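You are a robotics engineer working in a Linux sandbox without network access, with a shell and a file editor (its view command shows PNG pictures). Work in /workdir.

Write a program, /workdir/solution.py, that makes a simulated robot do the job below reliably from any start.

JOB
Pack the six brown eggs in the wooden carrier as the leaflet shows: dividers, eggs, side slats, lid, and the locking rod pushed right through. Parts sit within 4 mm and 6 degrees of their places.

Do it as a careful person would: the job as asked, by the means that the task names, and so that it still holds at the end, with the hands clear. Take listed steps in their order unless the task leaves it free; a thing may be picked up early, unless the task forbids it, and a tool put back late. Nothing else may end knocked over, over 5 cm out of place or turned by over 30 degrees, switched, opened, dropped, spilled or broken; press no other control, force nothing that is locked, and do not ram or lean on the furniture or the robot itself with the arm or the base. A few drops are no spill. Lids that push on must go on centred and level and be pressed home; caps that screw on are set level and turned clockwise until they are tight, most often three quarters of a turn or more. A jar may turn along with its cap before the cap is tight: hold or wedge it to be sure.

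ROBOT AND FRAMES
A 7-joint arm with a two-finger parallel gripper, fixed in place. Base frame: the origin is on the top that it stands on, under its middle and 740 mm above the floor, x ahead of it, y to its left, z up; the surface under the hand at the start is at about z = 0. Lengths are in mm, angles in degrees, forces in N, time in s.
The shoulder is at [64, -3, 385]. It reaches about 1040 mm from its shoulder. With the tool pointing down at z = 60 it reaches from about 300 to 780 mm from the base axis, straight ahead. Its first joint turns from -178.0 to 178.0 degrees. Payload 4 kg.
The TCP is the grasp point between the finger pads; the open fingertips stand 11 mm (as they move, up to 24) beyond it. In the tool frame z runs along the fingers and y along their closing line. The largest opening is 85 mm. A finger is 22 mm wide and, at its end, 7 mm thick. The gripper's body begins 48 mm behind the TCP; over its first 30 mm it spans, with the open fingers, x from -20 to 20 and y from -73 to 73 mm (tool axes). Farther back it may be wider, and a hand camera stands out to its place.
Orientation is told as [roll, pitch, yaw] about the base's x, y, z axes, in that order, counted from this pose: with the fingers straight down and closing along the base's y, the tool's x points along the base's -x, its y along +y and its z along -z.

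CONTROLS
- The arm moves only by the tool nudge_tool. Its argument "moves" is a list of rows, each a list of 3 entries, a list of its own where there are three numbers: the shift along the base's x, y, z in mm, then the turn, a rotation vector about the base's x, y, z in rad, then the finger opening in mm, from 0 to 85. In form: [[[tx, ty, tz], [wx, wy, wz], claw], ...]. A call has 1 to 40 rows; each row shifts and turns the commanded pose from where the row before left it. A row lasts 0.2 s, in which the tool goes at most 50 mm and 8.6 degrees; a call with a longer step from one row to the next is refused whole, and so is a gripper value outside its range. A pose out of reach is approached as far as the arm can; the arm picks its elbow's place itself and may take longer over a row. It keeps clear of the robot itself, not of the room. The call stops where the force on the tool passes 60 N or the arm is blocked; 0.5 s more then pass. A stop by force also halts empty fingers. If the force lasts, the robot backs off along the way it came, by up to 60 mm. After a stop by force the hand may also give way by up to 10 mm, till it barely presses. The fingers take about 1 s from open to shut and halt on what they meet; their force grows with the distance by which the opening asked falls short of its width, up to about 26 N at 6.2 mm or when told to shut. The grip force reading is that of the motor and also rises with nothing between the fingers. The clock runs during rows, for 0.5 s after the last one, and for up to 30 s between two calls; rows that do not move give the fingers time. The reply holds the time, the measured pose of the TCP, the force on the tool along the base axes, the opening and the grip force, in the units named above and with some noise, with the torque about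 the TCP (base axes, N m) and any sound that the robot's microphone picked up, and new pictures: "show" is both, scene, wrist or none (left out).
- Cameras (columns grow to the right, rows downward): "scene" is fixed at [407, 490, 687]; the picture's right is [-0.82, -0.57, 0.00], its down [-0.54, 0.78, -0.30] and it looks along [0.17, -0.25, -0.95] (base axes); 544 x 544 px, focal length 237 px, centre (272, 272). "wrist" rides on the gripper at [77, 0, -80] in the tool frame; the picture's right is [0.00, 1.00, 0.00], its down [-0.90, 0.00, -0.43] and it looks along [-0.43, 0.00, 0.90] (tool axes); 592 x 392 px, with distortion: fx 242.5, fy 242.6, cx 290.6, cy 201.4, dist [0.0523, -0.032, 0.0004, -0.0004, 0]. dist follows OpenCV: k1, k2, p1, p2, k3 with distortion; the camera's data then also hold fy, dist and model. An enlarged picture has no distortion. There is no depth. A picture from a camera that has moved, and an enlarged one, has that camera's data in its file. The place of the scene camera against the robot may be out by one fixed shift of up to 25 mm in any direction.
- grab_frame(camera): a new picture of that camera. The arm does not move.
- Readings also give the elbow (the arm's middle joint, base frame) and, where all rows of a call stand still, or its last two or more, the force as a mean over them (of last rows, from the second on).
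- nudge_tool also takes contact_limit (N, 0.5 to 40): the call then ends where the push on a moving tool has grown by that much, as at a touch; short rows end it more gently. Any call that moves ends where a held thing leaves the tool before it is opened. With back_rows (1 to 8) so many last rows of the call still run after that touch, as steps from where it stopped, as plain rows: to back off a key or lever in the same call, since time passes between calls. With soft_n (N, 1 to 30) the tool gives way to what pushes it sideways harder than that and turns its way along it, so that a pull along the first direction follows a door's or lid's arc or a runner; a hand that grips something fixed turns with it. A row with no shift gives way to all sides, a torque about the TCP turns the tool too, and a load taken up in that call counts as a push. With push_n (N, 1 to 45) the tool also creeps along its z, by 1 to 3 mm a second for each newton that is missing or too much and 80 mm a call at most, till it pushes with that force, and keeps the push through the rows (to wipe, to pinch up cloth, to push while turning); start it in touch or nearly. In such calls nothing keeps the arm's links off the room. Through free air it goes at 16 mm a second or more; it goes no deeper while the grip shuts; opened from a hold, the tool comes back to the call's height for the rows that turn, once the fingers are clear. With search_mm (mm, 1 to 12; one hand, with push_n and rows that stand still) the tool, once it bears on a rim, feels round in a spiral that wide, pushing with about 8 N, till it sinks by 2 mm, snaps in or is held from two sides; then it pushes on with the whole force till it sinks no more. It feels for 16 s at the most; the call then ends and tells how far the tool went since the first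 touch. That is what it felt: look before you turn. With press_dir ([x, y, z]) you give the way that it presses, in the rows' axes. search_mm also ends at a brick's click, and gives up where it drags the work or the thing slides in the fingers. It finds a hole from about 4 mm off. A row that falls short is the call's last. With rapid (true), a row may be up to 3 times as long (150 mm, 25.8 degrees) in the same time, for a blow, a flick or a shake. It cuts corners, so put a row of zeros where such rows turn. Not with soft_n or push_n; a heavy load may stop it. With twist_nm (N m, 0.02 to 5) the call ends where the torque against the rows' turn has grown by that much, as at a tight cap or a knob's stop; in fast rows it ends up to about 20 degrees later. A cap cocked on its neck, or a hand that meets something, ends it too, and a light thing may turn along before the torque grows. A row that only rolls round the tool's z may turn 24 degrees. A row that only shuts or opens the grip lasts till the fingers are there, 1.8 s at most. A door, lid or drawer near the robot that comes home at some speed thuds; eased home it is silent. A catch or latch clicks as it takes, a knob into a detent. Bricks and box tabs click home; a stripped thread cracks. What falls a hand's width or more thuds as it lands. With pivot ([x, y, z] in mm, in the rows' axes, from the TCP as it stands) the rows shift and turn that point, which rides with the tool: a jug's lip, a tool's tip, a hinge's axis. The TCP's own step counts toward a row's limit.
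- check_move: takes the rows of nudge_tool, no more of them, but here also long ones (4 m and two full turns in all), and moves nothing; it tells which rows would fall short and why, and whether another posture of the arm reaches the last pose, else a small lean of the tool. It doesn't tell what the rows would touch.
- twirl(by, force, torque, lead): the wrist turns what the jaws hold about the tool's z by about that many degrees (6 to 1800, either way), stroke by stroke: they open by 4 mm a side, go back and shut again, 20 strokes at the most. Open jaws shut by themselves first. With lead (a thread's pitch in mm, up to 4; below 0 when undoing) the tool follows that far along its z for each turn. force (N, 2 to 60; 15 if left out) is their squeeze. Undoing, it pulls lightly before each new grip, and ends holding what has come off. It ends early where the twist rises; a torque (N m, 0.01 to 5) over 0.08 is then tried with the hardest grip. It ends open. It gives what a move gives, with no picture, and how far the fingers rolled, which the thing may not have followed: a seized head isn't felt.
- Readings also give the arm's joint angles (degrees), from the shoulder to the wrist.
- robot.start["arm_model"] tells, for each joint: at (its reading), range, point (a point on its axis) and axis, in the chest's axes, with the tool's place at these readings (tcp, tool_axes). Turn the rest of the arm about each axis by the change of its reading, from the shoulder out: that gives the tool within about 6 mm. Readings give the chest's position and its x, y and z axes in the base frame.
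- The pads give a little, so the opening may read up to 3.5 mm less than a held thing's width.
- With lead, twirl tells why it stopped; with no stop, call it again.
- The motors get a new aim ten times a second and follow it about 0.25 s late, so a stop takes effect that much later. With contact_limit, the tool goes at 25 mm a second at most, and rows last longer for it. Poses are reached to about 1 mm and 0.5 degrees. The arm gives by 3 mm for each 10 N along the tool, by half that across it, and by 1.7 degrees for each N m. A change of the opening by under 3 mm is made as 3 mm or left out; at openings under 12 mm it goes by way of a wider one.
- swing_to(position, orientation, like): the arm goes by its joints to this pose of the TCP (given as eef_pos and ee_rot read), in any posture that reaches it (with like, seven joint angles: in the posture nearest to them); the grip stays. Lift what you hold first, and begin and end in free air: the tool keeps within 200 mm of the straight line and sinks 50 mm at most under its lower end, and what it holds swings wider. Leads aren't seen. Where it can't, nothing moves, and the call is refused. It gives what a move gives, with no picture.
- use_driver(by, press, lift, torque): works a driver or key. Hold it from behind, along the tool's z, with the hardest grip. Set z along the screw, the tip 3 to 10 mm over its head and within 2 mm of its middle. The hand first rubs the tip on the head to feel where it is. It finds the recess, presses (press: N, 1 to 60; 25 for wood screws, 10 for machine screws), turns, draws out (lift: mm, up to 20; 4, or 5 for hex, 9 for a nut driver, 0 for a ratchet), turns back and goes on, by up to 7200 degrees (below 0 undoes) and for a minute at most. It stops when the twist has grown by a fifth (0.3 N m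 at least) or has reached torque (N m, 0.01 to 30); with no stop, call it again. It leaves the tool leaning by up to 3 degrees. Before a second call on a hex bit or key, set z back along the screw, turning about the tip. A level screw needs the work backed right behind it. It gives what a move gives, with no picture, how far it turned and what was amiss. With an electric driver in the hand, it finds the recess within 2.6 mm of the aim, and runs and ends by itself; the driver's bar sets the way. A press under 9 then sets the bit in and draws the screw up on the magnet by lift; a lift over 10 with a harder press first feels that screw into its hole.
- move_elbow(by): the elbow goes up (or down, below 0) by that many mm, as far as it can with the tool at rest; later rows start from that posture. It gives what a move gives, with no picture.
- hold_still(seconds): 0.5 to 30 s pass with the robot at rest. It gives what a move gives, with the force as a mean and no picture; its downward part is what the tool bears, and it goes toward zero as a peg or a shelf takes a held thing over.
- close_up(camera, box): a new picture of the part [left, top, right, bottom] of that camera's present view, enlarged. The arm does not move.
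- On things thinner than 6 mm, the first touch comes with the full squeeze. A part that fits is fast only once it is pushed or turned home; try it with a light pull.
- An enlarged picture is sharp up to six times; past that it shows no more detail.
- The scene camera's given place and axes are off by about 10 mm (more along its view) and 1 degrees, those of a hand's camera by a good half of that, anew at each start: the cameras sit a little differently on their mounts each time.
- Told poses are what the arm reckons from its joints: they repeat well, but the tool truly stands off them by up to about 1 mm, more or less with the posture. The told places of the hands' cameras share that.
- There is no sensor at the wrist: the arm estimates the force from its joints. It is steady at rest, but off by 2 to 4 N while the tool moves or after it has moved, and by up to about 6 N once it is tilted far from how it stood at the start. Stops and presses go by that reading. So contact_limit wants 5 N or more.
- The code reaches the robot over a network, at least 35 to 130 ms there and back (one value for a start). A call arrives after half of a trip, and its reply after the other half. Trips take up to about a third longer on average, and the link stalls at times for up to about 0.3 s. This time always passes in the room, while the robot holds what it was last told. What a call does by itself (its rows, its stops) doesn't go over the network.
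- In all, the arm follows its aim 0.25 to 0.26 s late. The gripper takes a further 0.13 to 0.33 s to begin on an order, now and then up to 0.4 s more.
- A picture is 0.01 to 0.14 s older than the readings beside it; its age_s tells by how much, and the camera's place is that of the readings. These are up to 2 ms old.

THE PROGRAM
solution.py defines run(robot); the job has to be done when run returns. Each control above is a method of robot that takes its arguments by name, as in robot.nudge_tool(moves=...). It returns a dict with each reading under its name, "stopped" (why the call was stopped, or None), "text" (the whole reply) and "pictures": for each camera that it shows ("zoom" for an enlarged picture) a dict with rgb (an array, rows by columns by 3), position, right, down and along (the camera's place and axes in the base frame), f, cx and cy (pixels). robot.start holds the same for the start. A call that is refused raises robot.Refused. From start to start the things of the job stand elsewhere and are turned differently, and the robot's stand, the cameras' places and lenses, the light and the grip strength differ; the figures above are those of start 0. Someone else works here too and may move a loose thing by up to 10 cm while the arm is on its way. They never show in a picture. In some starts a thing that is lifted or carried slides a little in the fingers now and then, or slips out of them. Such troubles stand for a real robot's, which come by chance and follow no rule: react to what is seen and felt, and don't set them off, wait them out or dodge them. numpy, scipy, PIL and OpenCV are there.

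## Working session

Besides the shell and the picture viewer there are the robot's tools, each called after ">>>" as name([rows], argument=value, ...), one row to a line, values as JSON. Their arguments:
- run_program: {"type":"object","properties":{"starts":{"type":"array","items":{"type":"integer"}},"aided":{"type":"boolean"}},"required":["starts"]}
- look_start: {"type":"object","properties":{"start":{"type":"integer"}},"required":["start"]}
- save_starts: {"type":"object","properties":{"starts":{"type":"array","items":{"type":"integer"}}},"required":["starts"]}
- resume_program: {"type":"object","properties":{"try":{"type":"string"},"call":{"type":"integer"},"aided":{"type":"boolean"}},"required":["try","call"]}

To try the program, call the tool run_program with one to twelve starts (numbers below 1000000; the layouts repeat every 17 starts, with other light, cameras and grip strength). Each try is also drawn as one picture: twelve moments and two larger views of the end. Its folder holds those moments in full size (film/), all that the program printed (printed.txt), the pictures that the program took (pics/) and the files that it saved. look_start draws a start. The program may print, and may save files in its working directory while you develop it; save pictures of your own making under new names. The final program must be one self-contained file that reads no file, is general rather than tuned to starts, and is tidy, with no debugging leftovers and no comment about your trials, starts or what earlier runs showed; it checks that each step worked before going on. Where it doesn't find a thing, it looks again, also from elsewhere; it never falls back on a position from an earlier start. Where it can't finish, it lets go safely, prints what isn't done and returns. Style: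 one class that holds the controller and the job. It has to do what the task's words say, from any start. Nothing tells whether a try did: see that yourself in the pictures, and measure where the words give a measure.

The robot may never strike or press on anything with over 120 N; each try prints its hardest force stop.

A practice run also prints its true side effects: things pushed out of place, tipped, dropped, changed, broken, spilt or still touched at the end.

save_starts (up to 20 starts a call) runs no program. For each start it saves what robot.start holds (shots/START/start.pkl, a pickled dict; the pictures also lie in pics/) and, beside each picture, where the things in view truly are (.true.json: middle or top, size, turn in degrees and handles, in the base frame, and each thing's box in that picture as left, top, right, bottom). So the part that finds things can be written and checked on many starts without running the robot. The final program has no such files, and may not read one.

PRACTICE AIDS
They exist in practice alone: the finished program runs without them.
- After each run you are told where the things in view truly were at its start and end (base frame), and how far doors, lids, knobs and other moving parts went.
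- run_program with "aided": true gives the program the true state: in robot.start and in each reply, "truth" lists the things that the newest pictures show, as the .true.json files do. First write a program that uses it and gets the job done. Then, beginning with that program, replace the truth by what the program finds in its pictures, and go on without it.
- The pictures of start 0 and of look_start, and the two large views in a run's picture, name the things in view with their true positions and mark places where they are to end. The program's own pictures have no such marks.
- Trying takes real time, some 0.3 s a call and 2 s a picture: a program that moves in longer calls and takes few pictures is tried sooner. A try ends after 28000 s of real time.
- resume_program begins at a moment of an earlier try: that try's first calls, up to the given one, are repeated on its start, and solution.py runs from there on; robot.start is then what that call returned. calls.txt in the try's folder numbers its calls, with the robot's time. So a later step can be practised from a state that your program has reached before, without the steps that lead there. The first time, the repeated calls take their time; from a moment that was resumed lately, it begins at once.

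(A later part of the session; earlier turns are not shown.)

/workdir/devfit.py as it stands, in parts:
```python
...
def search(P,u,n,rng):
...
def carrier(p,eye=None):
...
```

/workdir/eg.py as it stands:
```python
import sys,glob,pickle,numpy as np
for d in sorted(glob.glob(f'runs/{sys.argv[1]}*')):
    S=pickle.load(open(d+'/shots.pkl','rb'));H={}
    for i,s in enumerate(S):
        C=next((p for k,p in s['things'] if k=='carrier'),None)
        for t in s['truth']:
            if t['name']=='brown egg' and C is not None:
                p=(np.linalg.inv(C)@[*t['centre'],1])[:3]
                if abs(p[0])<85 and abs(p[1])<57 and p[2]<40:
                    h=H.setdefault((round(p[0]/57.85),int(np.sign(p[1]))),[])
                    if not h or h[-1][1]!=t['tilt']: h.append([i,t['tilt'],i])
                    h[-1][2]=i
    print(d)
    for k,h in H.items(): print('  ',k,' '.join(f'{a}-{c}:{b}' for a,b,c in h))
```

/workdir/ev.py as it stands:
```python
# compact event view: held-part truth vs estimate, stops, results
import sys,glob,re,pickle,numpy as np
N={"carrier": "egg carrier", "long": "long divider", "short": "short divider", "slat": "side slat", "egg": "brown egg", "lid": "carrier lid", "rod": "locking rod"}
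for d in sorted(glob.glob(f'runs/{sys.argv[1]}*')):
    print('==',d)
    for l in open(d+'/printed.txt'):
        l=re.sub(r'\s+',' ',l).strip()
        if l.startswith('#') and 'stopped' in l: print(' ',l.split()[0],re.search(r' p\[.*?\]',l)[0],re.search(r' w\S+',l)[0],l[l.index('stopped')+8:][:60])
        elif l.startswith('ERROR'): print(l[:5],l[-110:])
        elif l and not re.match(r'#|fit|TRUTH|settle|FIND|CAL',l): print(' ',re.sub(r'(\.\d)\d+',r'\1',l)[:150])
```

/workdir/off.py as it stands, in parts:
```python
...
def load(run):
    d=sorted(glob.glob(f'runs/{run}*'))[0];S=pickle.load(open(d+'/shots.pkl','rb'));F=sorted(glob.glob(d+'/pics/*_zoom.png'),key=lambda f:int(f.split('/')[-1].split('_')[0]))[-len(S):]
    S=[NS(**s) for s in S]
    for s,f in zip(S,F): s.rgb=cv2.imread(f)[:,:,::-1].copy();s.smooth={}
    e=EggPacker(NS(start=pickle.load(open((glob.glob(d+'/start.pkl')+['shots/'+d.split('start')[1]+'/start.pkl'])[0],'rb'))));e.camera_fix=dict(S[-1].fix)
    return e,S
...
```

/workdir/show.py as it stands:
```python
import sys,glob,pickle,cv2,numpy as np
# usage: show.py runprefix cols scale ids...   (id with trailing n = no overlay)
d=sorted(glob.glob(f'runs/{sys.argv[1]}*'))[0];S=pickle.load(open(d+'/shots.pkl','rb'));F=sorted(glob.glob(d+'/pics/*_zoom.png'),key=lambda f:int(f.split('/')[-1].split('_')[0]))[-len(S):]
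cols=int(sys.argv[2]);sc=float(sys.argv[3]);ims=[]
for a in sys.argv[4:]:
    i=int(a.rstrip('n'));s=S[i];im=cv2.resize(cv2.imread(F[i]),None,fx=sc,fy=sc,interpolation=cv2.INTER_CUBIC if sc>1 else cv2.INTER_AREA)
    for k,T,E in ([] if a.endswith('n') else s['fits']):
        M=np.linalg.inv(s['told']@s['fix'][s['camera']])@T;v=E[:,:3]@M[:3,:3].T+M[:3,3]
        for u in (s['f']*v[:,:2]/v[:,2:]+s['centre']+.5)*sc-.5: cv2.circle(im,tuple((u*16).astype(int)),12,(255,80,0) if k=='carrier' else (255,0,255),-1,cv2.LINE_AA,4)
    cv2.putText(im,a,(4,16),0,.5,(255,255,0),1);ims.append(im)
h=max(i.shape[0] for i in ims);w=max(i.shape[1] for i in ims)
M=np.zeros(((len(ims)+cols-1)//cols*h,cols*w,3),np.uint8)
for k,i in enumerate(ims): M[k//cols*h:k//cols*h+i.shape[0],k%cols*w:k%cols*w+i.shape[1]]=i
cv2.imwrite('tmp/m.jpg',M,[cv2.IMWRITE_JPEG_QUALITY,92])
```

```bash
cd /workdir
python3 ev.py 010_start2; python3 eg.py 010;  for s in 4 5 7; do python3 ev.py 010_start$s | grep -v "^  drop\|RESULT egg"; done
```

```text
== runs/010_start2
  RESULT long [-0.4 -0.6 0.2 0.0 -0.0 0.0]
  RESULT short [ 1.7 0.4 0.2 -0.0 -0.0 0.1]
  RESULT short [ 1.4 1.0 0.4 -0.0 0.0 0.1]
  drop [-0.0 -0.0 0.1 0.1 -0.0 -0.0] [1.2 0.6] 35.6
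  RESULT egg [-0.2 0.4 -0.1 0.0 -1.5 -2.0]
  drop [ 0.1 -0.1 -0.1 -0.0 0.1 -0.1] [-2. 0.7] 36.0
  RESULT egg [-0.4 0.6 -0.2 -0.1 -1.6 -3.4]
  drop [ 0.3 -0.1 -0.4 0.1 0.0 -0.0] [-3.8 2.2] 36.0
  RESULT egg [-0.6 0.2 -0.5 -0.0 -4.3 -0.0]
  drop [-0.4 0.1 -0.3 -0.1 0.0 0.0] [-4.1 0.2] 36.4
  RESULT egg [-0.5 0.4 -0.3 0.0 -0.7 -3.0]
  drop [-0.2 -0.0 0.2 0.0 0.0 -0.1] [ 3.6 -1.1] 35.2
  RESULT egg [-0.8 1.2 -0.2 -0.0 -1.6 -4.3]
  drop [-0.2 0.1 0.3 0.1 0.2 -0.0] [-1.6 2. ] 35.2
  RESULT egg [-0.5 0.9 -0.3 -0.0 -1.6 -3.0]
  drop [ 0.0 -0.1 -0.4 -0.1 -0.3 -0.1 ] [ 6.7 -0.6] 36.0
  RESULT egg [-0.6 0.0 -0.2 -0.0 -2.1 -0.2]
  drop [-0.1 0.0 -0.1 0.0 -0.0 0.1] [15.4 0.1] 35.2
  RESULT egg [-0.4 0.1 -0.0 0.1 0.8 -0.2]
  drop [ 0.0 -0.2 -0.1 0.1 0.0 -0.0] [20. -0.3] 34.8
  RESULT egg [-0.5 0.8 -0.4 -0.0 0.5 -2.8]
  RESULT slat [ 0.3 -0.2 -0.4 -0.0 0.0 -0.3]
  RESULT slat [ 0.0 -0.4 -0.3 -0.0 -0.0 0.7]
  RESULT lid [-0.1 0.2 0.8 0.1 0.0 0.2 ]
  RESULT rod [-100.2 -0.0 -2.6 0.2 -9.6 0.1]
  RESULT rod [-2.4 0.4 -1.3 -0.3 0.0 -0. ]
runs/010_start2
   (-1, -1) 61-61:1 62-181:3 182-207:4 208-210:6 211-213:8 214-216:11 217-218:16
   (-1, 1) 78-78:3 79-80:4 84-165:3 166-181:4 182-207:3 208-213:4 214-216:6 217-218:10
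   (0, -1) 104-104:1 105-106:4 110-110:1 111-152:3 153-207:4 208-216:5 217-218:6
   (0, 1) 124-124:1 125-181:3 182-207:4 208-210:5 211-213:6 214-216:5 217-218:6
   (1, -1) 138-152:0 153-162:3 163-216:4 217-218:5
   (1, 1) 152-152:1 153-213:3 214-216:2 217-218:3
runs/010_start4
   (-1, -1) 58-58:1 59-153:2 154-223:4 224-259:5 280-282:26
   (-1, 1) 72-72:2 73-153:1 155-223:4 224-257:5 280-282:17
   (0, -1) 86-153:1 154-223:3 224-270:4 271-273:5 274-278:6 280-282:18
   (0, 1) 100-100:1 101-113:2 114-153:3 154-224:5 225-270:6 271-276:7 277-278:8 280-282:15
   (1, -1) 114-114:1 115-127:3 128-147:2 148-153:3 154-223:4 224-244:5 245-278:6
   (1, 1) 128-147:1 148-153:2 154-172:3 173-223:4 224-276:5 277-278:6
runs/010_start5
   (-1, -1) 62-63:10 68-69:14 73-73:1 74-75:4 79-98:1 99-124:6 125-142:7 143-148:8 149-174:20 175-186:21 187-223:24 224-229:25 230-235:27 236-241:26 242-251:27
   (-1, 1) 97-98:14 103-124:27 125-148:26 149-174:27 175-186:26 187-223:25 224-229:24 230-235:26 236-251:28
   (0, -1) 123-124:11 128-128:1 129-130:4 134-134:3 135-136:10 140-140:3 141-142:7 147-148:15 149-162:24 163-223:25 224-235:24 236-241:23 242-247:24 248-251:23
   (0, 1) 160-160:1 161-162:5 166-166:3 167-168:5 172-172:3 173-174:6 178-178:2 179-180:6 184-184:1 185-186:5 187-229:11 230-251:10
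   (1, -1) 199-200:11 204-204:1 205-223:3 224-229:4 230-251:8
   (1, 1) 221-221:4 222-223:11 227-227:3 228-229:7 233-233:8 234-235:10 239-239:15 240-241:18 245-245:10 246-247:16
runs/010_start7
   (-1, -1) 64-80:1 81-201:2 202-215:3
   (-1, 1) 78-78:1 79-80:3 84-84:1 85-169:2 170-215:3
   (0, -1) 98-169:1 170-201:2 202-215:3
   (0, 1) 112-112:1 113-150:2 151-169:1 170-215:2
   (1, -1) 126-215:3
   (1, 1) 140-150:1 151-201:2 202-215:3
== runs/010_start4
  RESULT long [-0.0 0.4 0.1 0.0 0.2 0.1]
  RESULT short [0.9 0.2 0.3 0.0 0.1 0.0]
  RESULT short [ 0.2 0.2 0.4 -0.2 0.0 0.5]
  RESULT slat [ 0.0 -0.5 0.3 -0.0 -0.1 -0.4 ]
  RETRY the slat does not go into its slots
  RESULT slat [ 0.5 0.0 -0.3 -0.2 0.0 0.6]
  RESULT lid [ 0.2 -0.8 0.5 0.0 0.1 0.3 ]
  RESULT rod [-98.8 -0.2 -2.4 0.1 -8.5 11.7]
  REFIND carrier
  #773  p[427.5, 77.5, 231.4]  w23.6 in row 24: the force on the tool changed by as much as was a
  RESULT rod [-0. 0. 0. 0. 0. 0.]
  RETRY the rod is not in its place
== runs/010_start5
  REFIND carrier
  RESULT long [ 0.8 -0.0 0.1 0.1 -0.5 -0.1]
  #95  p[438.8, -7.9, 47.5]  w4.1 in row 10: the force on the tool changed by as much as was a
  RESULT short [ 1.7 0.3 -0.3 0.1 0.2 -0.0]
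  #129  p[494.3, 8.0, 45.3]  w4.1 in row 10: the force on the tool changed by as much as was a
  RESULT short [ 2.1 0.4 -1.7 0.1 0.3 -0.0]
  RETRY the egg is no longer where it was
  #980  p[221.9, -137.6, 82.5]  w37.7 in row 4: the force on the tool passed its limit at 75 N (th
  #981  p[222.7, -138.6, 80.9]  w38.8 in row 2: the force on the tool passed its limit at 68 N (th
  #982  p[225.7, -143.0, 75.0]  w40.0 in row 3: the force on the tool passed its limit at 67 N (th
  #983  p[229.2, -144.4, 69.8]  w40.7 in row 2: the force on the tool passed its limit at 60 N (th
  #985  p[227.5, -136.8, 48.9]  w34.9 in row 3: the held thing left the tool; the commanded pose i
  #993  p[229.8, -138.4, 59.5]  w34.0 in row 2: the force on the tool changed by as much as was as
  RETRY the fingers met something on their way to the slat
ERROR part.in_hand), 30)) | ^^^^^^^^^^^ | AttributeError: 'types.SimpleNamespace' object has no attribute 'origin' |
== runs/010_start7
  RESULT long [ 0.5 -0.0 0.3 -0. 0.0 -0.4]
  #95  p[460.2, 16.5, 46.8]  w4.0 in row 10: the force on the tool changed by as much as was a
  RESULT short [ 0.3 0.4 -0.1 0.1 -0.0 0.0]
  RESULT short [-0.1 -0.1 -0.1 -0.1 -0.0 -0.1]
  RESULT slat [-0.6 -0.0 -0.3 -0.3 0.0 -0.1]
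  RESULT slat [ 0.0 -0.1 0.0 -0.1 -0.0 0.4]
  RESULT lid [-0.2 -1.0 0.8 0. 0.0 -0.2]
  RESULT rod [-113.5 -1.2 0.3 0.2 -6.8 0.2]
  #615  p[429.1, -178.9, 121.6]  w15.2 in row 5: the held thing left the tool; the commanded pose i
  RETRY the rod is not to be seen in the hand
  RETRY the rod is not to be seen in the first post
```

View /workdir/runs/010_start2/film.png

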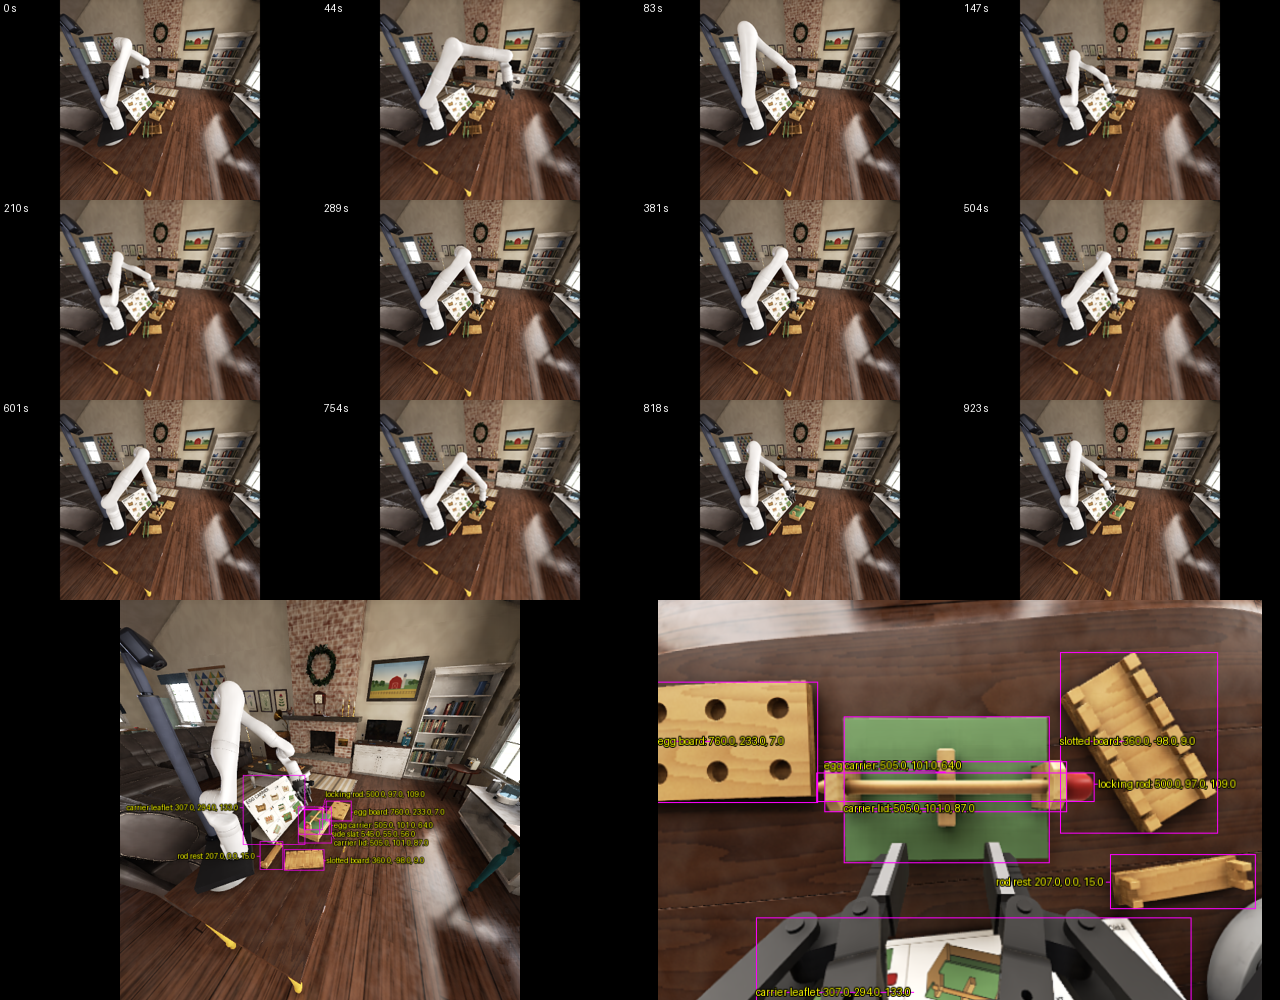

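```bash
cd /workdir && cat > lg.sh <<'E'
#!/bin/bash
grep -v '^ *$' runs/$1/printed.txt | sed -E 's/ q\[[^]]*\]//; s/ M\[[^]]*\]//; s/ t[0-9.]+ / /; s/\{.*joints allow.*//; s/([0-9]\.[0-9])[0-9]+/\1/g; s/  */ /g; s/, /,/g; s/nudge //; s/\[ /[/g; s/-0\.0? /0 /g; s/ 0\.0? / 0 /g; s/the force on the tool changed.*/force/' | cut -c1-170
E
./lg.sh 010_start2 | sed -n '/RESULT rod/,$p' | grep -v "fit carrier"; echo; ./lg.sh 010_start4 | sed -n '/RESULT rod/,$p' | head -32; echo;  ./lg.sh 010_start7 | sed -n '/RESULT rod/,$p' | head -12
```

```text
RESULT rod [-100.2 0 -2.6 0.2 -9.6 0.1]
 #620 p[397.7,65.4,248.6] r[0.2,20.0,130.4] F[-0.8,2.3,-2.5] w40.4 g0.1 
 #621 move_ p[397.8,65.4,248.6] r[0.2,20.0,130.4] F[-0.8,2.3,-2.5] w40.4 g0.1 {'out of reach,approached as far as the arm can': 'row 1'}
 #622 p[338.1,-41.6,148.0] r[-4.1,9.8,-139.7] F[-0.7,1.1,-3.5] w40.4 g0.1 
 #623 p[339.7,-38.7,130.1] r[-4.1,9.8,-139.8] F[-0.2,1.0,-3.1] w40.4 g0.1 
 #624 p[340.8,-39.3,128.6] r[-4.1,9.8,-139.8] F[-0.3,1.7,-2.4] w40.4 g0.1 
 #625 p[339.5,-38.6,127.3] r[-4.1,9.8,-139.8] F[0.5,0.8,-2.2] w40.4 g0.0 
 #626 p[340.5,-39.0,126.4] r[-4.1,9.8,-139.8] F[-0.3,0.9,-2.7] w40.4 g0.0 
 settle 4 [[-0.0,0.0,0.9]]
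 #627 p[341.3,-36.1,105.3] r[-4.1,9.8,-139.8] F[-1.0,1.6,-0.3] w40.4 g0.0 
 #628 p[342.1,-35.1,105.5] r[-4.1,9.8,-139.8] F[-1.2,1.5,0.1] w23.6 g42.0 
 #629 p[341.1,-35.3,129.6] r[-4.0,0.2,-140.1] F[-1.9,2.2,-3.4] w23.6 g41.6 
 #630 p[394.2,8.1,129.4] r[-4.0,0.0,-140.1] F[-0.9,2.1,-5.4] w23.6 g42.1 
 TRUTH long divider [503,101,27] 40.0 0
 TRUTH brown egg [476,40,36] 61.0 8
 TRUTH locking rod [474,76,110] 117.0 88
 fit rod [211,212,213] sup 0.6 d[0.3 -0.3 -0.4 -0.2 0.2 0 ] -> [473.9 75.8 113.3 39.7 0.4 4. ] hand [104.6 -0.3 -16.1 -0.2 0.4 0 ]
 fit rod [211,212,213] sup 0.9 d[0.2 0 -3.2 0 1.9 0 ] -> [473.5 76.1 110.5 40.0 2.0 4. ] hand [104.5 0 -18.9 0 2.0 0 ]
 #634 p[407.8,19.0,129.6] r[-4.0,2.4,-140.3] F[-0.8,1.1,-6.4] w23.6 g41.8 
 TRUTH side slat [544,55,57] 40.0 1
 TRUTH short divider [482,82,28] -50.0 179
 TRUTH side slat [467,147,57] 40.0 1
 TRUTH brown egg [477,40,36] 62.0 11
 TRUTH brown egg [440,85,37] 63.0 6
 TRUTH brown egg [485,122,36] 65.0 5
 TRUTH carrier lid [505,102,88] 40.0 1
 TRUTH locking rod [488,87,113] 124.0 89
 fit rod [214,215,216] sup 0.9 d[0.0 -0.2 -0.5 -0.2 0.2 0 ] -> [488.0 87.1 114.5 39.6 0 4. ] hand [104.5 -0.2 -19.4 -0.2 2.3 -0.0]
 fit rod [214,215,216] sup 0.9 d[0 0 -1.9 0 0.9 0 ] -> [487.7 87.2 113.1 39.9 0.6 4. ] hand [104.3 0 -20.8 0 3.0 0 ]
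 #638 p[420.3,29.4,129.0] r[-3.8,3.1,-140.3] F[-1.5,1.4,-7.2] w23.6 g41.5 
 #639 p[420.8,29.3,129.5] r[-3.9,3.1,-140.3] F[0.0,1.5,-3.4] w40.0 g0.1 
 #640 p[420.9,26.1,170.1] r[-3.8,3.1,-140.3] F[-2.3,1.8,-2.9] w40.0 g0.0 
 #641 p[470.2,140.4,213.7] r[0.3,25.0,130.2] F[-2.6,2.2,-2.5] w40.0 g0.0 
 TRUTH egg carrier [505,101,64] 40.0 0
 TRUTH long divider [505,101,26] 40.0 0
 TRUTH short divider [528,120,26] -50.0 180
 TRUTH short divider [483,82,26] -50.0 180
 TRUTH brown egg [478,40,34] 65.0 16
 TRUTH brown egg [522,79,35] 62.0 6
 TRUTH brown egg [566,117,35] 60.0 5
 TRUTH brown egg [440,85,34] 62.0 10
 TRUTH locking rod [500,97,109] 130.0 90
 fit rod [217,218] sup 0.9 d[-2.4 0.4 -1.3 -0.3 0 0 ] -> [499.3 96.9 109.1 39.7 0 -0.0] 
RESULT rod [-2.4 0.4 -1.3 -0.3 0 0 ]

RESULT rod [-98.8 -0.2 -2.4 0.1 -8.5 11.7]
 #748 p[377.6,102.5,241.9] r[0.3,20.0,118.4] F[0.2,-0.4,0.2] w40.4 g0.0 
 #749 move_ p[377.6,102.4,242.0] r[0.2,20.0,118.4] F[0.7,0.2,0.2] w40.4 g0.1 {'out of reach,approached as far as the arm can': 'row 1'}
 #750 p[305.6,0.6,146.4] r[-15.8,8.3,-151.1] F[0.5,-0.8,1.3] w40.4 g0.1 
 #751 p[304.7,5.5,128.9] r[-15.9,8.3,-151.1] F[-0.6,0.3,2.2] w40.4 g0.0 
 #752 p[305.9,6.8,128.2] r[-15.8,8.3,-151.1] F[-0.9,0.7,1.6] w40.4 g0.0 
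 #753 p[305.0,7.0,128.4] r[-15.8,8.3,-151.1] F[-1.4,0.3,1.5] w40.4 g0.0 
 #754 p[305.4,7.0,127.7] r[-15.8,8.3,-151.2] F[-0.2,0.3,1.7] w40.4 g0.1 
 #755 p[305.1,7.0,127.7] r[-15.8,8.3,-151.1] F[0.1,0.1,1.2] w40.4 g0.1 
 #756 p[305.6,7.4,126.7] r[-15.8,8.3,-151.1] F[-0.3,0.1,0.5] w40.4 g0.1 
 #757 p[304.9,7.6,126.6] r[-15.8,8.3,-151.1] F[-0.3,0.0,-0.2] w40.4 g0.1 
 settle 7 [[-0.3,-0.0,-0.2]]
 #758 p[304.7,14.4,106.0] r[-15.9,8.3,-151.1] F[-0.6,-0.5,2.0] w40.4 g0.0 
 #759 p[304.9,14.2,106.1] r[-15.8,8.3,-151.2] F[-0.5,-0.4,2.0] w23.6 g26.5 
 #760 p[305.1,12.3,126.3] r[-15.4,-0.3,-151.0] F[0.7,2.0,-0.5] w23.6 g26.7 
 #761 p[363.6,44.7,125.9] r[-15.3,-0.2,-151.2] F[-1.1,-0.9,-2.8] w23.6 g26.3 
 TRUTH brown egg [499,91,35] 53.0 6
 TRUTH locking rod [453,99,109] 85.0 88
 fit carrier [274,275] sup 0.5 d[0.1 -0.5 0 0 0 0 ] -> [486.3 116.6 0 28.3 0 0 ] 
 fit rod [274,275,276] sup 0.8 d[0.0 0.1 0.1 0 0.0 0 ] -> [453.5 98.2 112.6 28.7 0 15.3 ] hand [104.6 0.1 -13.3 0 -0.2 0 ]
 fit rod [274,275,276] sup 0.8 d[0 0 -1.5 0 1. 0 ] -> [453.2 98.5 111.1 28.9 0.8 15.3 ] hand [104.5 0 -14.9 0 0.6 0 ]
 #765 p[379.4,52.6,125.3] r[-15.7,0.3,-151.7] F[-2.9,-1.9,1.0] w23.6 g26.6 
 TRUTH egg carrier [495,121,64] 29.0 0
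 TRUTH long divider [495,121,26] 29.0 0
 TRUTH short divider [521,135,26] -61.0 180
 TRUTH side slat [525,68,56] 29.0 0
 TRUTH short divider [470,107,26] -61.0 180
 TRUTH side slat [467,173,56] 29.0 0
 TRUTH brown egg [508,95,35] 53.0 6
 TRUTH brown egg [559,123,35] 52.0 6
 TRUTH brown egg [481,145,35] 58.0 8
 TRUTH brown egg [531,174,35] 55.0 6

RESULT rod [-113.5 -1.2 0.3 0.2 -6.8 0.2]
 #607 p[430.0,-184.2,155.1] r[-0.5,6.5,-106.3] F[-0.8,-2.6,1.1] w40.4 g0.1 
 #608 p[430.2,-181.8,137.5] r[-0.5,6.5,-106.3] F[-0.4,-2.3,-1.1] w40.4 g0.1 
 #609 p[430.0,-182.2,136.5] r[-0.5,6.5,-106.3] F[0.5,-0.8,-0.8] w40.4 g0.1 
 #610 p[429.6,-182.0,134.8] r[-0.5,6.5,-106.3] F[-0.2,-1.6,-0.7] w40.4 g0.2 
 #611 p[429.9,-181.6,134.9] r[-0.5,6.5,-106.3] F[0.7,-0.3,-0.2] w40.4 g0.1 
 #612 p[429.4,-181.4,134.6] r[-0.5,6.5,-106.3] F[0.3,-2.0,-0.3] w40.4 g0.0 
 settle 5 [[-0.5,-0.0,0.5]]
 #613 p[429.8,-178.2,112.9] r[-0.5,6.5,-106.3] F[0.8,-0.2,-2.2] w40.4 g0.1 
 #614 p[429.9,-178.3,113.2] r[-0.5,6.4,-106.4] F[1.0,-0.2,-1.6] w23.1 g28.8 
 #615 p[429.1,-178.9,121.6] r[-0.7,2.7,-106.5] F[-1.4,-1.6,-2.7] w15.2 g0.7 stopped in row 5: the held thing left the tool; the commanded pose is now the measured one {'s
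 #616 p[451.4,-99.0,125.3] r[-0.2,-0.2,-106.5] F[0.6,-2.0,-0.9] w15.6 g0.0 
```

```bash
cd /workdir && ./lg.sh 010_start5 | sed -n '/FIND egg/,$p' | head -62 | grep -v "settle"; ./lg.sh 010_start5 | grep -B7 "#980"
```

```text
FIND egg
 #138 p[637.0,170.7,197.0] r[0.0,0.1,-163.4] F[-0.2,0.0,-1.8] w56.0 g0.0 
 fit egg [47] sup 0.8 d[1.2 0.3 -0.1 0 0 0. ] -> [638.0 171.6 36.8 16.5 0 0. ] 
 #140 p[637.9,171.6,116.9] r[0.0,0.1,-163.4] F[-0.4,0.7,-0.9] w56.0 g0.1 
 fit egg [48] sup 0.6 d[0.1 -0.4 -0.1 0 0 0 ] -> [638.3 171.2 36.7 16.5 0 0 ] 
 #142 p[637.9,171.4,88.3] r[0.0,0.1,-163.4] F[0.6,0.2,-0.7] w56.0 g0.0 
 #143 p[638.3,171.5,66.5] r[0.0,0.1,-163.4] F[0.8,0.7,-1.4] w56.0 g0.1 
 #144 p[638.3,171.5,66.8] r[0.0,0.1,-163.4] F[0.9,0.8,-1.4] w56.0 g0.0 
 #145 p[638.4,171.5,66.7] r[0.0,0.1,-163.4] F[1.0,0.6,-1.4] w36.0 g38.8 
 #146 p[637.9,171.3,97.0] r[0.0,0.1,-163.4] F[-0.1,0.7,-0.9] w36.0 g38.2 
 #147 p[426.6,-68.3,195.3] r[-0.2,0.1,-163.0] F[0.5,0.2,-2.1] w36.0 g38.3 
 fit carrier [49,50] sup 0.8 d[0.6 1.7 -1.6 0 0 0.0] -> [473.6 -21.5 -1.6 16.9 0 0.0] 
 fit egg [49,50,51] sup 0.5 d[0.0 -0.2 -0.1 0 0 0 ] -> [426.5 -68.4 165.2 16.9 0 0.2 ] hand [-0.1 -0.2 -30.1 0 0.1 0 ]
 fit egg [49,50,51] sup 0.7 d[-1.4 -0.4 -4.1 0 0.3 1.3] -> [425.2 -69.1 161.2 16.9 0.3 1.5] hand [-1.6 -0.4 -34.0 0 0.4 1.3]
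 #151 p[427.3,-64.0,194.8] r[1.2,0.5,-163.0] F[0.1,0.4,-2.5] w36.0 g38.8 
 #152 p[427.2,-64.9,107.2] r[1.2,0.5,-163.0] F[1.0,0.3,0.2] w36.0 g38.1 
 fit carrier [52,53] sup 0.7 d[0.1 -0.5 -1.6 0.1 0 0.0] -> [473.9 -22.0 -1.6 17.0 0 0.0] 
 fit egg [52,53,54] sup 0.7 d[0 -0.4 -0.2 0 0 -0.0] -> [426.2 -66.4 72.9 16.9 0 0.1] hand [-1.7 -0.4 -34.2 0 0.4 1.3]
 fit egg [52,53,54] sup 0.7 d[-1.2 -0.5 -2.1 0 -3.6 -0.7] -> [425.0 -66.8 70.9 16.9 -3.6 -0.5] hand [-2.9 -0.4 -36.2 -0.1 -3.1 0.6]
 #156 p[430.6,-64.4,109.0] r[0.8,-2.9,-163.0] F[0.0,0.8,-0.6] w36.0 g38.5 
 fit carrier [55,56] sup 0.7 d[-0.6 0.1 -1.7 0 0 0.0] -> [473.3 -22.0 -1.7 16.9 0 0.0] 
 fit egg [55,56,57] sup 0.7 d[-0.1 -0.4 -0.1 0 0 0 ] -> [426.2 -66.7 72.8 16.9 -0.2 -0.1] hand [-2.9 -0.4 -36.3 -0.1 -3.1 0.6]
 fit egg [55,56,57] sup 0.7 d[-0.7 -0.4 -0.9 0 -1.3 -0.0] -> [425.6 -66.8 71.9 16.9 -1.6 -0.1] hand [-3.5 -0.4 -37.2 -0.1 -4.5 0.6]
 #160 p[431.9,-63.7,77.7] r[0.5,-4.7,-163.0] F[0.7,1.8,-2.2] w36.0 g38.0 
 fit carrier [58,59] sup 0.7 d[0.0 -0.1 -2.2 0 0 0. ] -> [473.4 -22.1 -2.2 16.9 0 0. ] 
 fit egg [58,59,60] sup 0.8 d[-0.1 -0.4 0 0 0.0 -0.0] -> [425.7 -66.3 40.7 16.8 0.1 0.1 ] hand [-3.6 -0.4 -37.3 -0.1 -4.5 0.6]
 fit egg [58,59,60] sup 0.8 d[0 -0.4 0 0 0.3 -0.1] -> [425.7 -66.3 40.8 16.8 0.5 -0.0] hand [-3.5 -0.4 -37.2 -0.1 -4.1 0.4]
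 #164 p[431.3,-63.6,71.7] r[0.7,-4.3,-163.0] F[1.4,1.6,-1.1] w36.0 g38.4 
 #165 p[431.5,-63.7,71.8] r[0.7,-4.2,-163.0] F[1.3,1.7,-1.2] w36.0 g38.3 
 #166 p[432.3,-64.0,71.4] r[0.6,-4.2,-163.1] F[0.8,1.3,-0.6] w36.0 g38.0 
 #167 p[432.5,-63.7,69.3] r[0.7,-4.2,-163.0] F[0.4,1.1,-1.4] w36.0 g38.7 
drop [0.2 0.1 -0.1 -0.2 0 -0.0] [-4.2 -0.7] 36.0
 #169 p[432.5,-63.7,69.4] r[0.7,-4.2,-163.0] F[0.5,1.1,-0.8] w45.6 g0.1 
 #170 p[434.7,-63.3,109.3] r[0.7,-4.2,-163.0] F[1.1,-0.1,-2.0] w45.6 g0.1 
 TRUTH short divider [501,-14,26] -73.0 180
 TRUTH brown egg [425,-65,35] 37.0 10
 fit egg [62,63] sup 0.7 d[-0.5 1.5 -1.1 -0.1 1.6 -8.8] -> [425.7 -65.1 31.2 16.7 1.6 -9.0] 
RESULT egg [-0.2 1.6 -1.2 -0.1 1.6 -9.0]
 #173 p[424.8,-60.0,84.3] r[4.3,-0.8,-163.2] F[-0.6,0.6,-0.9] w49.6 g0.0 
 #174 p[424.8,-60.1,84.3] r[4.3,-0.8,-163.2] F[0.4,1.6,0.0] w49.6 g0.1 
 #175 p[425.2,-62.1,63.1] r[4.3,-0.8,-163.2] F[-1.3,0.6,-0.4] w49.6 g0.5 
 #176 p[425.3,-62.1,63.1] r[4.3,-0.8,-163.2] F[-1.2,0.5,-0.6] w49.6 g0.1 
 #177 p[425.2,-62.1,63.1] r[4.3,-0.8,-163.2] F[-0.9,1.2,-0.9] w49.6 g0.1 
 #178 p[425.2,-61.9,62.9] r[4.2,-0.8,-163.2] F[-1.4,1.4,1.2] w49.6 g1.0 
 #179 p[425.8,-61.8,63.1] r[4.2,-0.7,-163.3] F[0.7,2.4,0.8] w49.6 g0.5 
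 #180 p[423.8,-62.6,62.6] r[4.2,-0.9,-163.2] F[-1.7,2.1,2.0] w49.6 g0.3 
 #181 p[425.8,-61.7,62.8] r[4.2,-0.7,-163.2] F[0.1,2.9,1.7] w49.6 g0.9 
 #182 p[426.6,-61.8,64.6] r[4.8,-0.6,-163.3] F[-1.4,3.0,6.9] w34.9 g37.3 
 #183 p[425.0,-61.8,68.8] r[4.7,-0.8,-163.3] F[-0.8,1.8,-0.8] w34.9 g37.7 
 #184 p[427.9,-68.6,74.0] r[-4.1,1.1,-163.2] F[0.9,1.2,-1.6] w34.9 g37.1 
 TRUTH short divider [446,-32,26] -73.0 180
 TRUTH brown egg [427,-67,44] 39.0 6
 fit carrier [64,65] sup 0.7 d[0.6 -1.3 -2.2 0.3 0 0 ] -> [474.4 -23.2 -2.2 17.3 0 0 ] 
 fit egg [64,65,66] sup 0.5 d[0.5 -0.2 -0.6 0 0.0 -0.0] -> [427.0 -66.5 39.8 17.0 0 -0.1] hand [-0.8 -0.2 -34.1 0.1 1.0 -4.2]
 fit egg [64,65,66] sup 0.8 d[-0.6 -1.0 -3.0 0.2 -4.4 -5.8] -> [426.1 -67.7 37.4 17.3 -4.5 -6.0] hand [-2.1 -1.2 -36.5 0.7 -3.4 -10.1]
 #188 p[433.3,-71.9,71.0] r[-10.3,-3.3,-162.5] F[0.1,0.7,-1.6] w34.9 g37.7 
 #189 p[433.5,-71.9,71.3] r[-10.2,-3.3,-162.4] F[0.1,0.6,-1.6] w34.9 g37.6 
 #976 p[224.4,-143.2,168.1] r[-0.4,29.7,-133.1] F[-1.0,0.2,-1.6] w36.0 g39.7 
 TRUTH brown egg [234,-133,143] 83.0 43
 fit slat [248] sup 1.0 d[2.0 -0.2 -0.1 0.1 0 -0.0] -> [239.6 -129.6 9.8 47.1 0 -0.0] 
 #978 p[224.3,-141.4,91.3] r[-0.6,30.0,-133.0] F[-1.7,-0.7,12.9] w36.0 g39.3 
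 TRUTH side slat [238,-130,25] 47.0 3
 TRUTH brown egg [234,-130,66] 84.0 44
 fit slat [249] sup 0.6 d[-0.2 1.4 0 0.0 0 0 ] -> [238.3 -128.8 9.8 47.2 0 -0.0] 
 #980 p[221.9,-137.6,82.5] r[-0.5,30.4,-132.1] F[-0.6,0.4,1.4] w37.7 g41.2 stopped in row 4: the force on the tool passed its limit at 75 N (the readings are from after t
```

```bash
cd /workdir && cat > eg2.py <<'E'
import re,glob,sys,pickle,numpy as np
for d in sorted(glob.glob(f'runs/{sys.argv[1]}*')):
    out=[];S=pickle.load(open(d+'/shots.pkl','rb'))
    for l in open(d+'/printed.txt'):
        m=re.search(r'fit egg .*hand \[(.*)\]',l)
        if m: h=np.array(m[1].split(),float)
        m=re.search(r'fit egg \[(\d+), (\d+)\].*-> \[(.*?)\]',l)
        if m: i=int(m[1]);p=np.array(m[3].split(),float)
        m=re.search(r'fit carrier.*-> \[(.*)\]',l)
        if m: c=np.array(m[1].split(),float)
        if l.startswith('drop'): dr=np.array(re.search(r'\[(.*?)\]',l)[1].split(),float)
        if l.startswith('RESULT egg'):
            r=np.array(re.search(r'\[(.*?)\]',l)[1].split(),float)
            tt=[min((t for t in S[j]['truth'] if t['name']=='brown egg'),key=lambda t:np.linalg.norm(t['centre']-p[:3]),default={'tilt':-1})['tilt'] for j in (i-1,i)]
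            out.append(f'hy{h[1]:+.1f} hz{h[2]:.1f} cz{c[2]:+.1f} dy{dr[1]:+.1f} dz{dr[2]:+.1f} -> p{r[4]:+.1f} r{r[5]:+.1f} T{tt}')
    print(d);[print('  ',' | '.join(out[k:k+2])) for k in range(0,len(out),2)]
E
for s in 2 4 7; do python3 eg2.py 010_start$s; done; ./lg.sh 010_start5 | grep -v "^ #" | head -24;  ./lg.sh 010_start2 | sed -n '/RESULT lid/,$p' | grep "fit carrier"
```

```text
runs/010_start2
   hy+0.1 hz-30.9 cz-0.5 dy-0.0 dz+0.2 -> p-1.5 r-2.0 T[1, 3] | hy+0.1 hz-32.6 cz-0.4 dy-0.2 dz-0.1 -> p-1.6 r-3.4 T[3, 4]
   hy-0.0 hz-32.2 cz-0.3 dy-0.1 dz-0.4 -> p-4.3 r-0.0 T[3, 3] | hy+0.1 hz-31.7 cz-0.6 dy+0.1 dz-0.3 -> p-0.7 r-3.0 T[3, 3]
   hy-0.0 hz-30.5 cz-0.5 dy-0.1 dz+0.3 -> p-1.7 r-4.4 T[1, 4] | hy+0.0 hz-30.9 cz-0.5 dy+0.1 dz+0.4 -> p-1.6 r-3.1 T[1, 3]
   hy+0.1 hz-31.9 cz-0.5 dy-0.1 dz-0.4 -> p-2.2 r-0.2 T[1, 3] | hy+0.1 hz-31.4 cz-0.2 dy+0.0 dz-0.1 -> p+0.9 r-0.3 T[0, 0]
   hy+0.3 hz-33.3 cz-0.1 dy-0.3 dz-0.2 -> p+0.6 r-2.9 T[1, 3]
runs/010_start4
   hy+0.0 hz-31.0 cz-0.2 dy+0.0 dz-0.1 -> p+0.3 r+2.1 T[1, 2] | hy+0.1 hz-31.1 cz-0.6 dy+0.1 dz-0.5 -> p+0.5 r+0.7 T[2, 1]
   hy-0.0 hz-30.1 cz-0.5 dy+0.0 dz+0.2 -> p-0.7 r-0.6 T[1, 1] | hy-0.0 hz-30.6 cz-0.5 dy+0.4 dz+0.7 -> p-1.8 r+0.9 T[1, 2]
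   hy+0.1 hz-31.6 cz-0.2 dy-0.0 dz-0.1 -> p+0.1 r-2.9 T[1, 3] | hy-0.0 hz-31.5 cz-0.1 dy+0.4 dz-0.0 -> p+0.7 r-1.7 T[1, 1]
runs/010_start7
   hy+0.4 hz-35.0 cz-0.6 dy-0.9 dz+1.1 -> p+0.0 r+0.4 T[1, 1] | hy+0.3 hz-31.8 cz-0.3 dy+0.2 dz+0.2 -> p+1.9 r+2.5 T[1, 3]
   hy+0.3 hz-31.5 cz-0.3 dy+0.1 dz+0.1 -> p+1.7 r+2.2 T[1, 2] | hy+0.1 hz-29.7 cz-0.5 dy-0.1 dz+1.2 -> p+0.1 r+0.8 T[1, 1]
   hy+0.6 hz-35.5 cz-0.5 dy-0.4 dz+0.2 -> p+2.2 r+0.8 T[1, 2] | hy+0.1 hz-32.2 cz-0.2 dy+0.2 dz+0.1 -> p+0.2 r-2.5 T[3, 3]
   hy-0.1 hz-33.6 cz-0.2 dy-0.1 dz+0.3 -> p+0.2 r+1.8 T[1, 1]
 TRUTH egg board [719,183,7] 35.0 0
 TRUTH slotted board [297,-185,9] 47.0 0
FIND carrier
 TRUTH egg carrier [474,-22,64] 17.0 0
CAL [2.1 3.5 -11.9 0 -0.2 -0.0] [447.4 57.4 0 16.7 0 0.0]
 fit carrier [14] sup 0.2 d[4.9 7.1 -8.0 -1.4 0.2 0.2] -> [450.1 65.7 -8. 15.3 0.2 0.2] 
 fit carrier [15] sup 0.2 d[-1.7 -0.2 0.5 -0.5 -0.5 0.5] -> [445.9 56.7 0.6 16.2 -0.5 0.5] 
 fit carrier [16] sup 0.2 d[-0.5 -0.7 1.0 -0.2 -0.5 -0.1] -> [447.2 56.5 1.1 16.5 -0.5 -0.1] 
FIND long
 fit long [17] sup 0.7 d[0.7 0.1 -0.1 0.2 0 0.0] -> [297.4 -184.3 9.8 47.2 0 0.0] 
 fit long [18] sup 0.7 d[1.1 -0.3 -0.1 -0.1 0 0.0] -> [298.4 -183.7 9.7 47.0 0 0.0] 
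 settle 1 [[0.4,-0.1,-0.4]]
 TRUTH long divider [446,56,175] 17.0 0
 fit carrier [19,20] sup 0.2 d[3.3 -0.7 0 0.2 0 0 ] -> [450.9 57.6 0 17.0 0 0 ] 
REFIND carrier
 TRUTH long divider [421,-38,270] 17.0 13
 fit carrier [21] sup 0.8 d[1.1 0.9 -0.9 0 0 0.0] -> [474.7 -20.7 -0.9 16.9 0 0.0] 
 TRUTH long divider [473,-21,63] 17.0 0
 fit carrier [22,23] sup 0.8 d[-0.1 -0.7 -2.0 0 0 0.0] -> [474.9 -21.5 -2.0 16.8 0 0.0] 
 fit long [22,23,24] sup 0.5 d[-0.2 -0.4 0 -0.1 0 0.0] -> [474.9 -20.7 48.3 16.9 -0.1 0.1] hand [-5.2 -0.4 -33.8 -0.1 12.1 0 ]
 fit long [22,23,24] sup 0.5 d[-0.9 -0.4 -0.4 0 1.0 0 ] -> [474.2 -20.9 47.8 17.0 0.9 0.1 ] hand [-6.0 -0.4 -34.1 0 13.2 0 ]
 fit long [22,23] sup 0.6 d[-0.2 -0.4 0 0 0 0. ] -> [474.9 -20.7 48.3 17.0 -0.1 0.1 ] hand [-5.2 -0.4 -33.8 0 12.1 0 ]
 settle 5 [[-0.2,0.1,0.1],[-0.2,0.1,-0.0]]
 TRUTH long divider [474,-22,26] 17.0 0
 fit carrier [199,200] sup 1.0 d[0.4 -0.4 -0.1 0 0. 0 ] -> [503.3 99.4 -0.1 39.9 0 0 ] 
 fit carrier [202,203] sup 1.0 d[0 0 0.0 -0.1 0 0 ] -> [503.3 99.4 0 39.8 0 0 ] 
 fit carrier [205,206] sup 0.9 d[0 0.1 -0.1 0 0 0.0] -> [503.2 99.5 -0.1 39.8 0 0.0] 
 fit carrier [208,209,210] sup 0.7 d[-0.3 0.6 0 -0.1 0 0.0] -> [502.5 99.7 0 39.7 0 0.0] 
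 fit carrier [211,212] sup 0.5 d[0.4 -0.1 0 -0.1 0 0 ] -> [503.0 99.9 0 39.5 0 0 ] 
 fit carrier [214,215] sup 0.6 d[1.3 -0.8 0.1 0 0. -0.0] -> [504.6 100.1 0.1 39.6 0 -0.0] 
 fit carrier [217,218] sup 0.8 d[0.3 0.6 0 0.4 0 -0.0] -> [504.4 100.8 0 40.1 0 -0.0] 
```

```bash
cd /workdir && ./lg.sh 010_start4 | sed -n '/RESULT slat/,/RETRY/p' | grep -v "settle\|brown\|divider" | awk '/fit slat/{n++; if ($0 ~ /hand/) {k++; if (k%3==1) next}} {print}' | sed 's/ w[0-9.]* g[0-9.]*//' | sed -n '10,48p'
```

```text
 #480 p[305.7,-128.3,49.4] r[0.1,0.2,-108.6] F[-1.3,-0.1,1.4] 
 #481 p[305.7,-128.2,49.4] r[0.1,0.2,-108.6] F[-1.4,-0.1,1.3] 
 #482 p[305.5,-128.0,90.2] r[0.1,0.2,-108.6] F[-0.1,-0.2,-2.7] 
 #483 p[518.3,68.2,198.2] r[-0.1,0.5,-151.8] F[-0.2,-1.3,-0.8] 
 TRUTH side slat [511,64,174] 28.0 0
 fit carrier [161,162] sup 0.6 d[0.2 -1.3 0.3 0.1 0 -0.0] -> [484.3 116.1 0.3 28.1 0 -0.0] 
 fit slat [161,162,163] sup 0.9 d[0.3 -0.1 0.1 0 -0.4 0 ] -> [511.9 64.7 159.2 28.2 -0.7 0.1 ] hand [-7.6 -0.1 -38.8 0 -0.2 0 ]
 fit slat [161,162] sup 0.9 d[0.0 0 0 0 0 0 ] -> [511.6 64.6 159.0 28.2 -0.2 0.1 ] hand [-7.9 0 -39.0 0 0.2 0 ]
 #487 p[519.1,68.0,198.1] r[-0.1,0.5,-151.8] F[-0.8,-1.1,-0.9] 
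 #488 p[519.4,67.4,122.7] r[-0.1,0.5,-151.8] F[-0.1,0.1,0.6] 
 TRUTH side slat [513,64,99] 28.0 0
 fit carrier [164,165] sup 0.8 d[0 0.5 0.1 0 0 -0.0] -> [484.0 116.6 0.1 28.0 0 -0.0] 
 fit slat [164,165,166] sup 0.9 d[1.9 -0.1 1.0 0 -1.2 0 ] -> [514.4 64.6 84.6 28.2 -1.5 0.1 ] hand [-6. -0.1 -38.0 0 -1.0 0 ]
 fit slat [164,165] sup 0.9 d[0 0 0. 0 0 0 ] -> [514.4 64.6 84.6 28.2 -1.5 0.1 ] hand [-6.0 -0.1 -38.0 0 -1.0 0 ]
 #492 p[518.3,67.2,121.2] r[-0.2,-0.9,-151.8] F[0.1,-0.4,0.7] 
 TRUTH side slat [511,63,98] 28.0 1
 fit carrier [167,168] sup 0.8 d[0.4 0.4 0.2 0 0 -0.0] -> [484.1 117.2 0.2 28.0 0 -0.0] 
 fit slat [167,168,169] sup 0.8 d[-1.4 -0.1 -0.6 0 0.1 0 ] -> [511.1 63.4 82.6 28.2 0 0.2 ] hand [-7.4 -0.1 -38.6 0 -0.9 0 ]
 fit slat [167,168] sup 0.9 d[-1.4 0 0 0 0 0 ] -> [511.2 63.4 83.2 28.2 -0.1 0.2 ] hand [-7.4 0 -38.0 0 -1.0 0 ]
 #496 p[519.3,68.4,118.5] r[-0.1,-2.9,-151.9] F[0.0,0.6,0.1] 
 #497 p[518.9,68.6,117.0] r[-0.1,-2.9,-151.9] F[-0.1,0.4,-0.1] 
 #498 p[519.1,68.6,116.9] r[-0.1,-2.9,-151.9] F[-0.7,0.3,-0.2] 
 #499 p[519.2,68.1,115.6] r[-0.1,-2.9,-151.9] F[-0.1,0.6,0.2] 
 #500 p[522.4,68.6,112.7] r[-0.1,-2.9,-151.3] F[-1.5,1.0,-0.3] 
 #501 p[521.0,67.9,108.9] r[-0.1,-2.9,-151.0] F[-0.3,0.2,0.3] 
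 #502 p[521.1,69.4,105.2] r[-0.1,-2.9,-151.9] F[-0.5,0.1,0.4] 
 TRUTH side slat [513,65,82] 28.0 3
 fit carrier [170,171] sup 0.8 d[0 0 0 0 0 -0.0] -> [484.1 117.2 0 28.1 0 -0.0] 
 fit slat [170,171,172] sup 0.9 d[2.4 -0.1 -1.6 0 0.6 0 ] -> [515. 66.0 65.8 28.0 2.5 0.1 ] hand [-4.9 -0.1 -39.6 0 -0.3 0 ]
 fit slat [170,171] sup 0.9 d[0.0 0 0 0. 0 0 ] -> [515.0 66.0 65.8 28.0 2.5 0.1 ] hand [-4.9 -0.1 -39.6 0 -0.3 0.0]
 #506 p[520.4,68.9,135.4] r[-0.1,-2.9,-151.9] F[-0.6,0.3,-1.6] 
 #507 p[516.2,66.9,201.0] r[0.1,-0.2,-151.9] F[0.8,0.8,0.4] 
 #508 p[516.6,67.0,369.9] r[0.1,-0.2,-151.9] F[1.0,0.0,-1.2] 
 #509 swing p[516.7,67.1,370.3] r[0.0,-0.3,-151.8] F[-0.5,0.5,-1.3] 
 #510 p[516.6,67.2,195.5] r[0.0,-0.4,-151.9] F[0.5,-0.4,0.2] 
 TRUTH side slat [510,63,172] 28.0 1
 fit carrier [173,174] sup 0.6 d[-0.4 0.3 0.4 -0.3 0 -0.0] -> [483.5 117.2 0.4 27.8 0 -0.0] 
 fit slat [173,174,175] sup 0.9 d[-1.5 0 0.2 0 0 0 ] -> [510.6 63.9 156.2 28.1 0 0 ] hand [-6.5 0 -39.3 0 -0.4 0 ]
 fit slat [173,174] sup 0.9 d[-1.6 0 0 0. 0 0 ] -> [510.5 63.9 155.9 28.1 0 0. ] hand [-6.5 0 -39.6 0 -0.3 0 ]
```

```bash
cd /workdir && sed -n '499,501p' runs/010_start4/calls.txt | cut -c1-300; python3 -c "
import pickle;print(pickle.load(open('runs/010_start4/start.pkl','rb'))['text'][:600])"; grep -h "#773" runs/010_start4/printed.txt | cut -c170-500; python3 show.py 010_start4 3 0.9 164 170 172 274 275 276; ./lg.sh 010_start7 | grep "^drop"
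```

```text
499 750.3 s nudge_tool
500 758.9 s nudge_tool
501 767.5 s nudge_tool
time_s: 0.0
eef_pos: [354.8, 411.9, 322.2]
ee_rot: [0.1, 0.0, 0.0]
ft_force: [0.0, 0.0, 0.0]
torque: [0.0, 0.0, 0.0]
width: 85.2
grasp_force: 0.1
joint angles: [48.8, 31.0, -8.9, 80.8, 4.8, 68.5, 121.7]
elbow: [206.1, 159.0, 746.0]
chest position: [0.1, -0.1, 384.8]
chest axes: [[1.0, -0.0002, 0.0], [0.0002, 1.0, 0.0], [0.0, 0.0, 1.0]]
he force on the tool changed by as much as was asked; the commanded pose now lies on the row's line, as far along as the tool got {'stopped in row 24': "the force on the tool changed by as much as was asked; the commanded pose now lies on the row's line, as far along as the tool got"}
drop [0.0 -0.9 1.0 0.2 -0.1 0.0] [4.6 -0.9] 31.2
drop [-0.3 0.2 0.2 0 -0.1 -0.0] [0.9 0.6] 34.1
drop [-0.1 0 0.0 0 0.1 0.0] [-0.6 -0.5] 34.5
drop [0.0 -0.1 1.1 0.2 -0.2 0.1] [2.5 0.1] 36.0
drop [-0.2 -0.4 0.1 0 0.2 -0.1] [2.3 -2.8] 31.2
drop [0.0 0.2 0 0.0 -0.1 0.3] [2. 0.3] 36.0
drop [-0.2 -0.1 0.3 0.1 0 0.0] [15.2 0.6] 32.8
```

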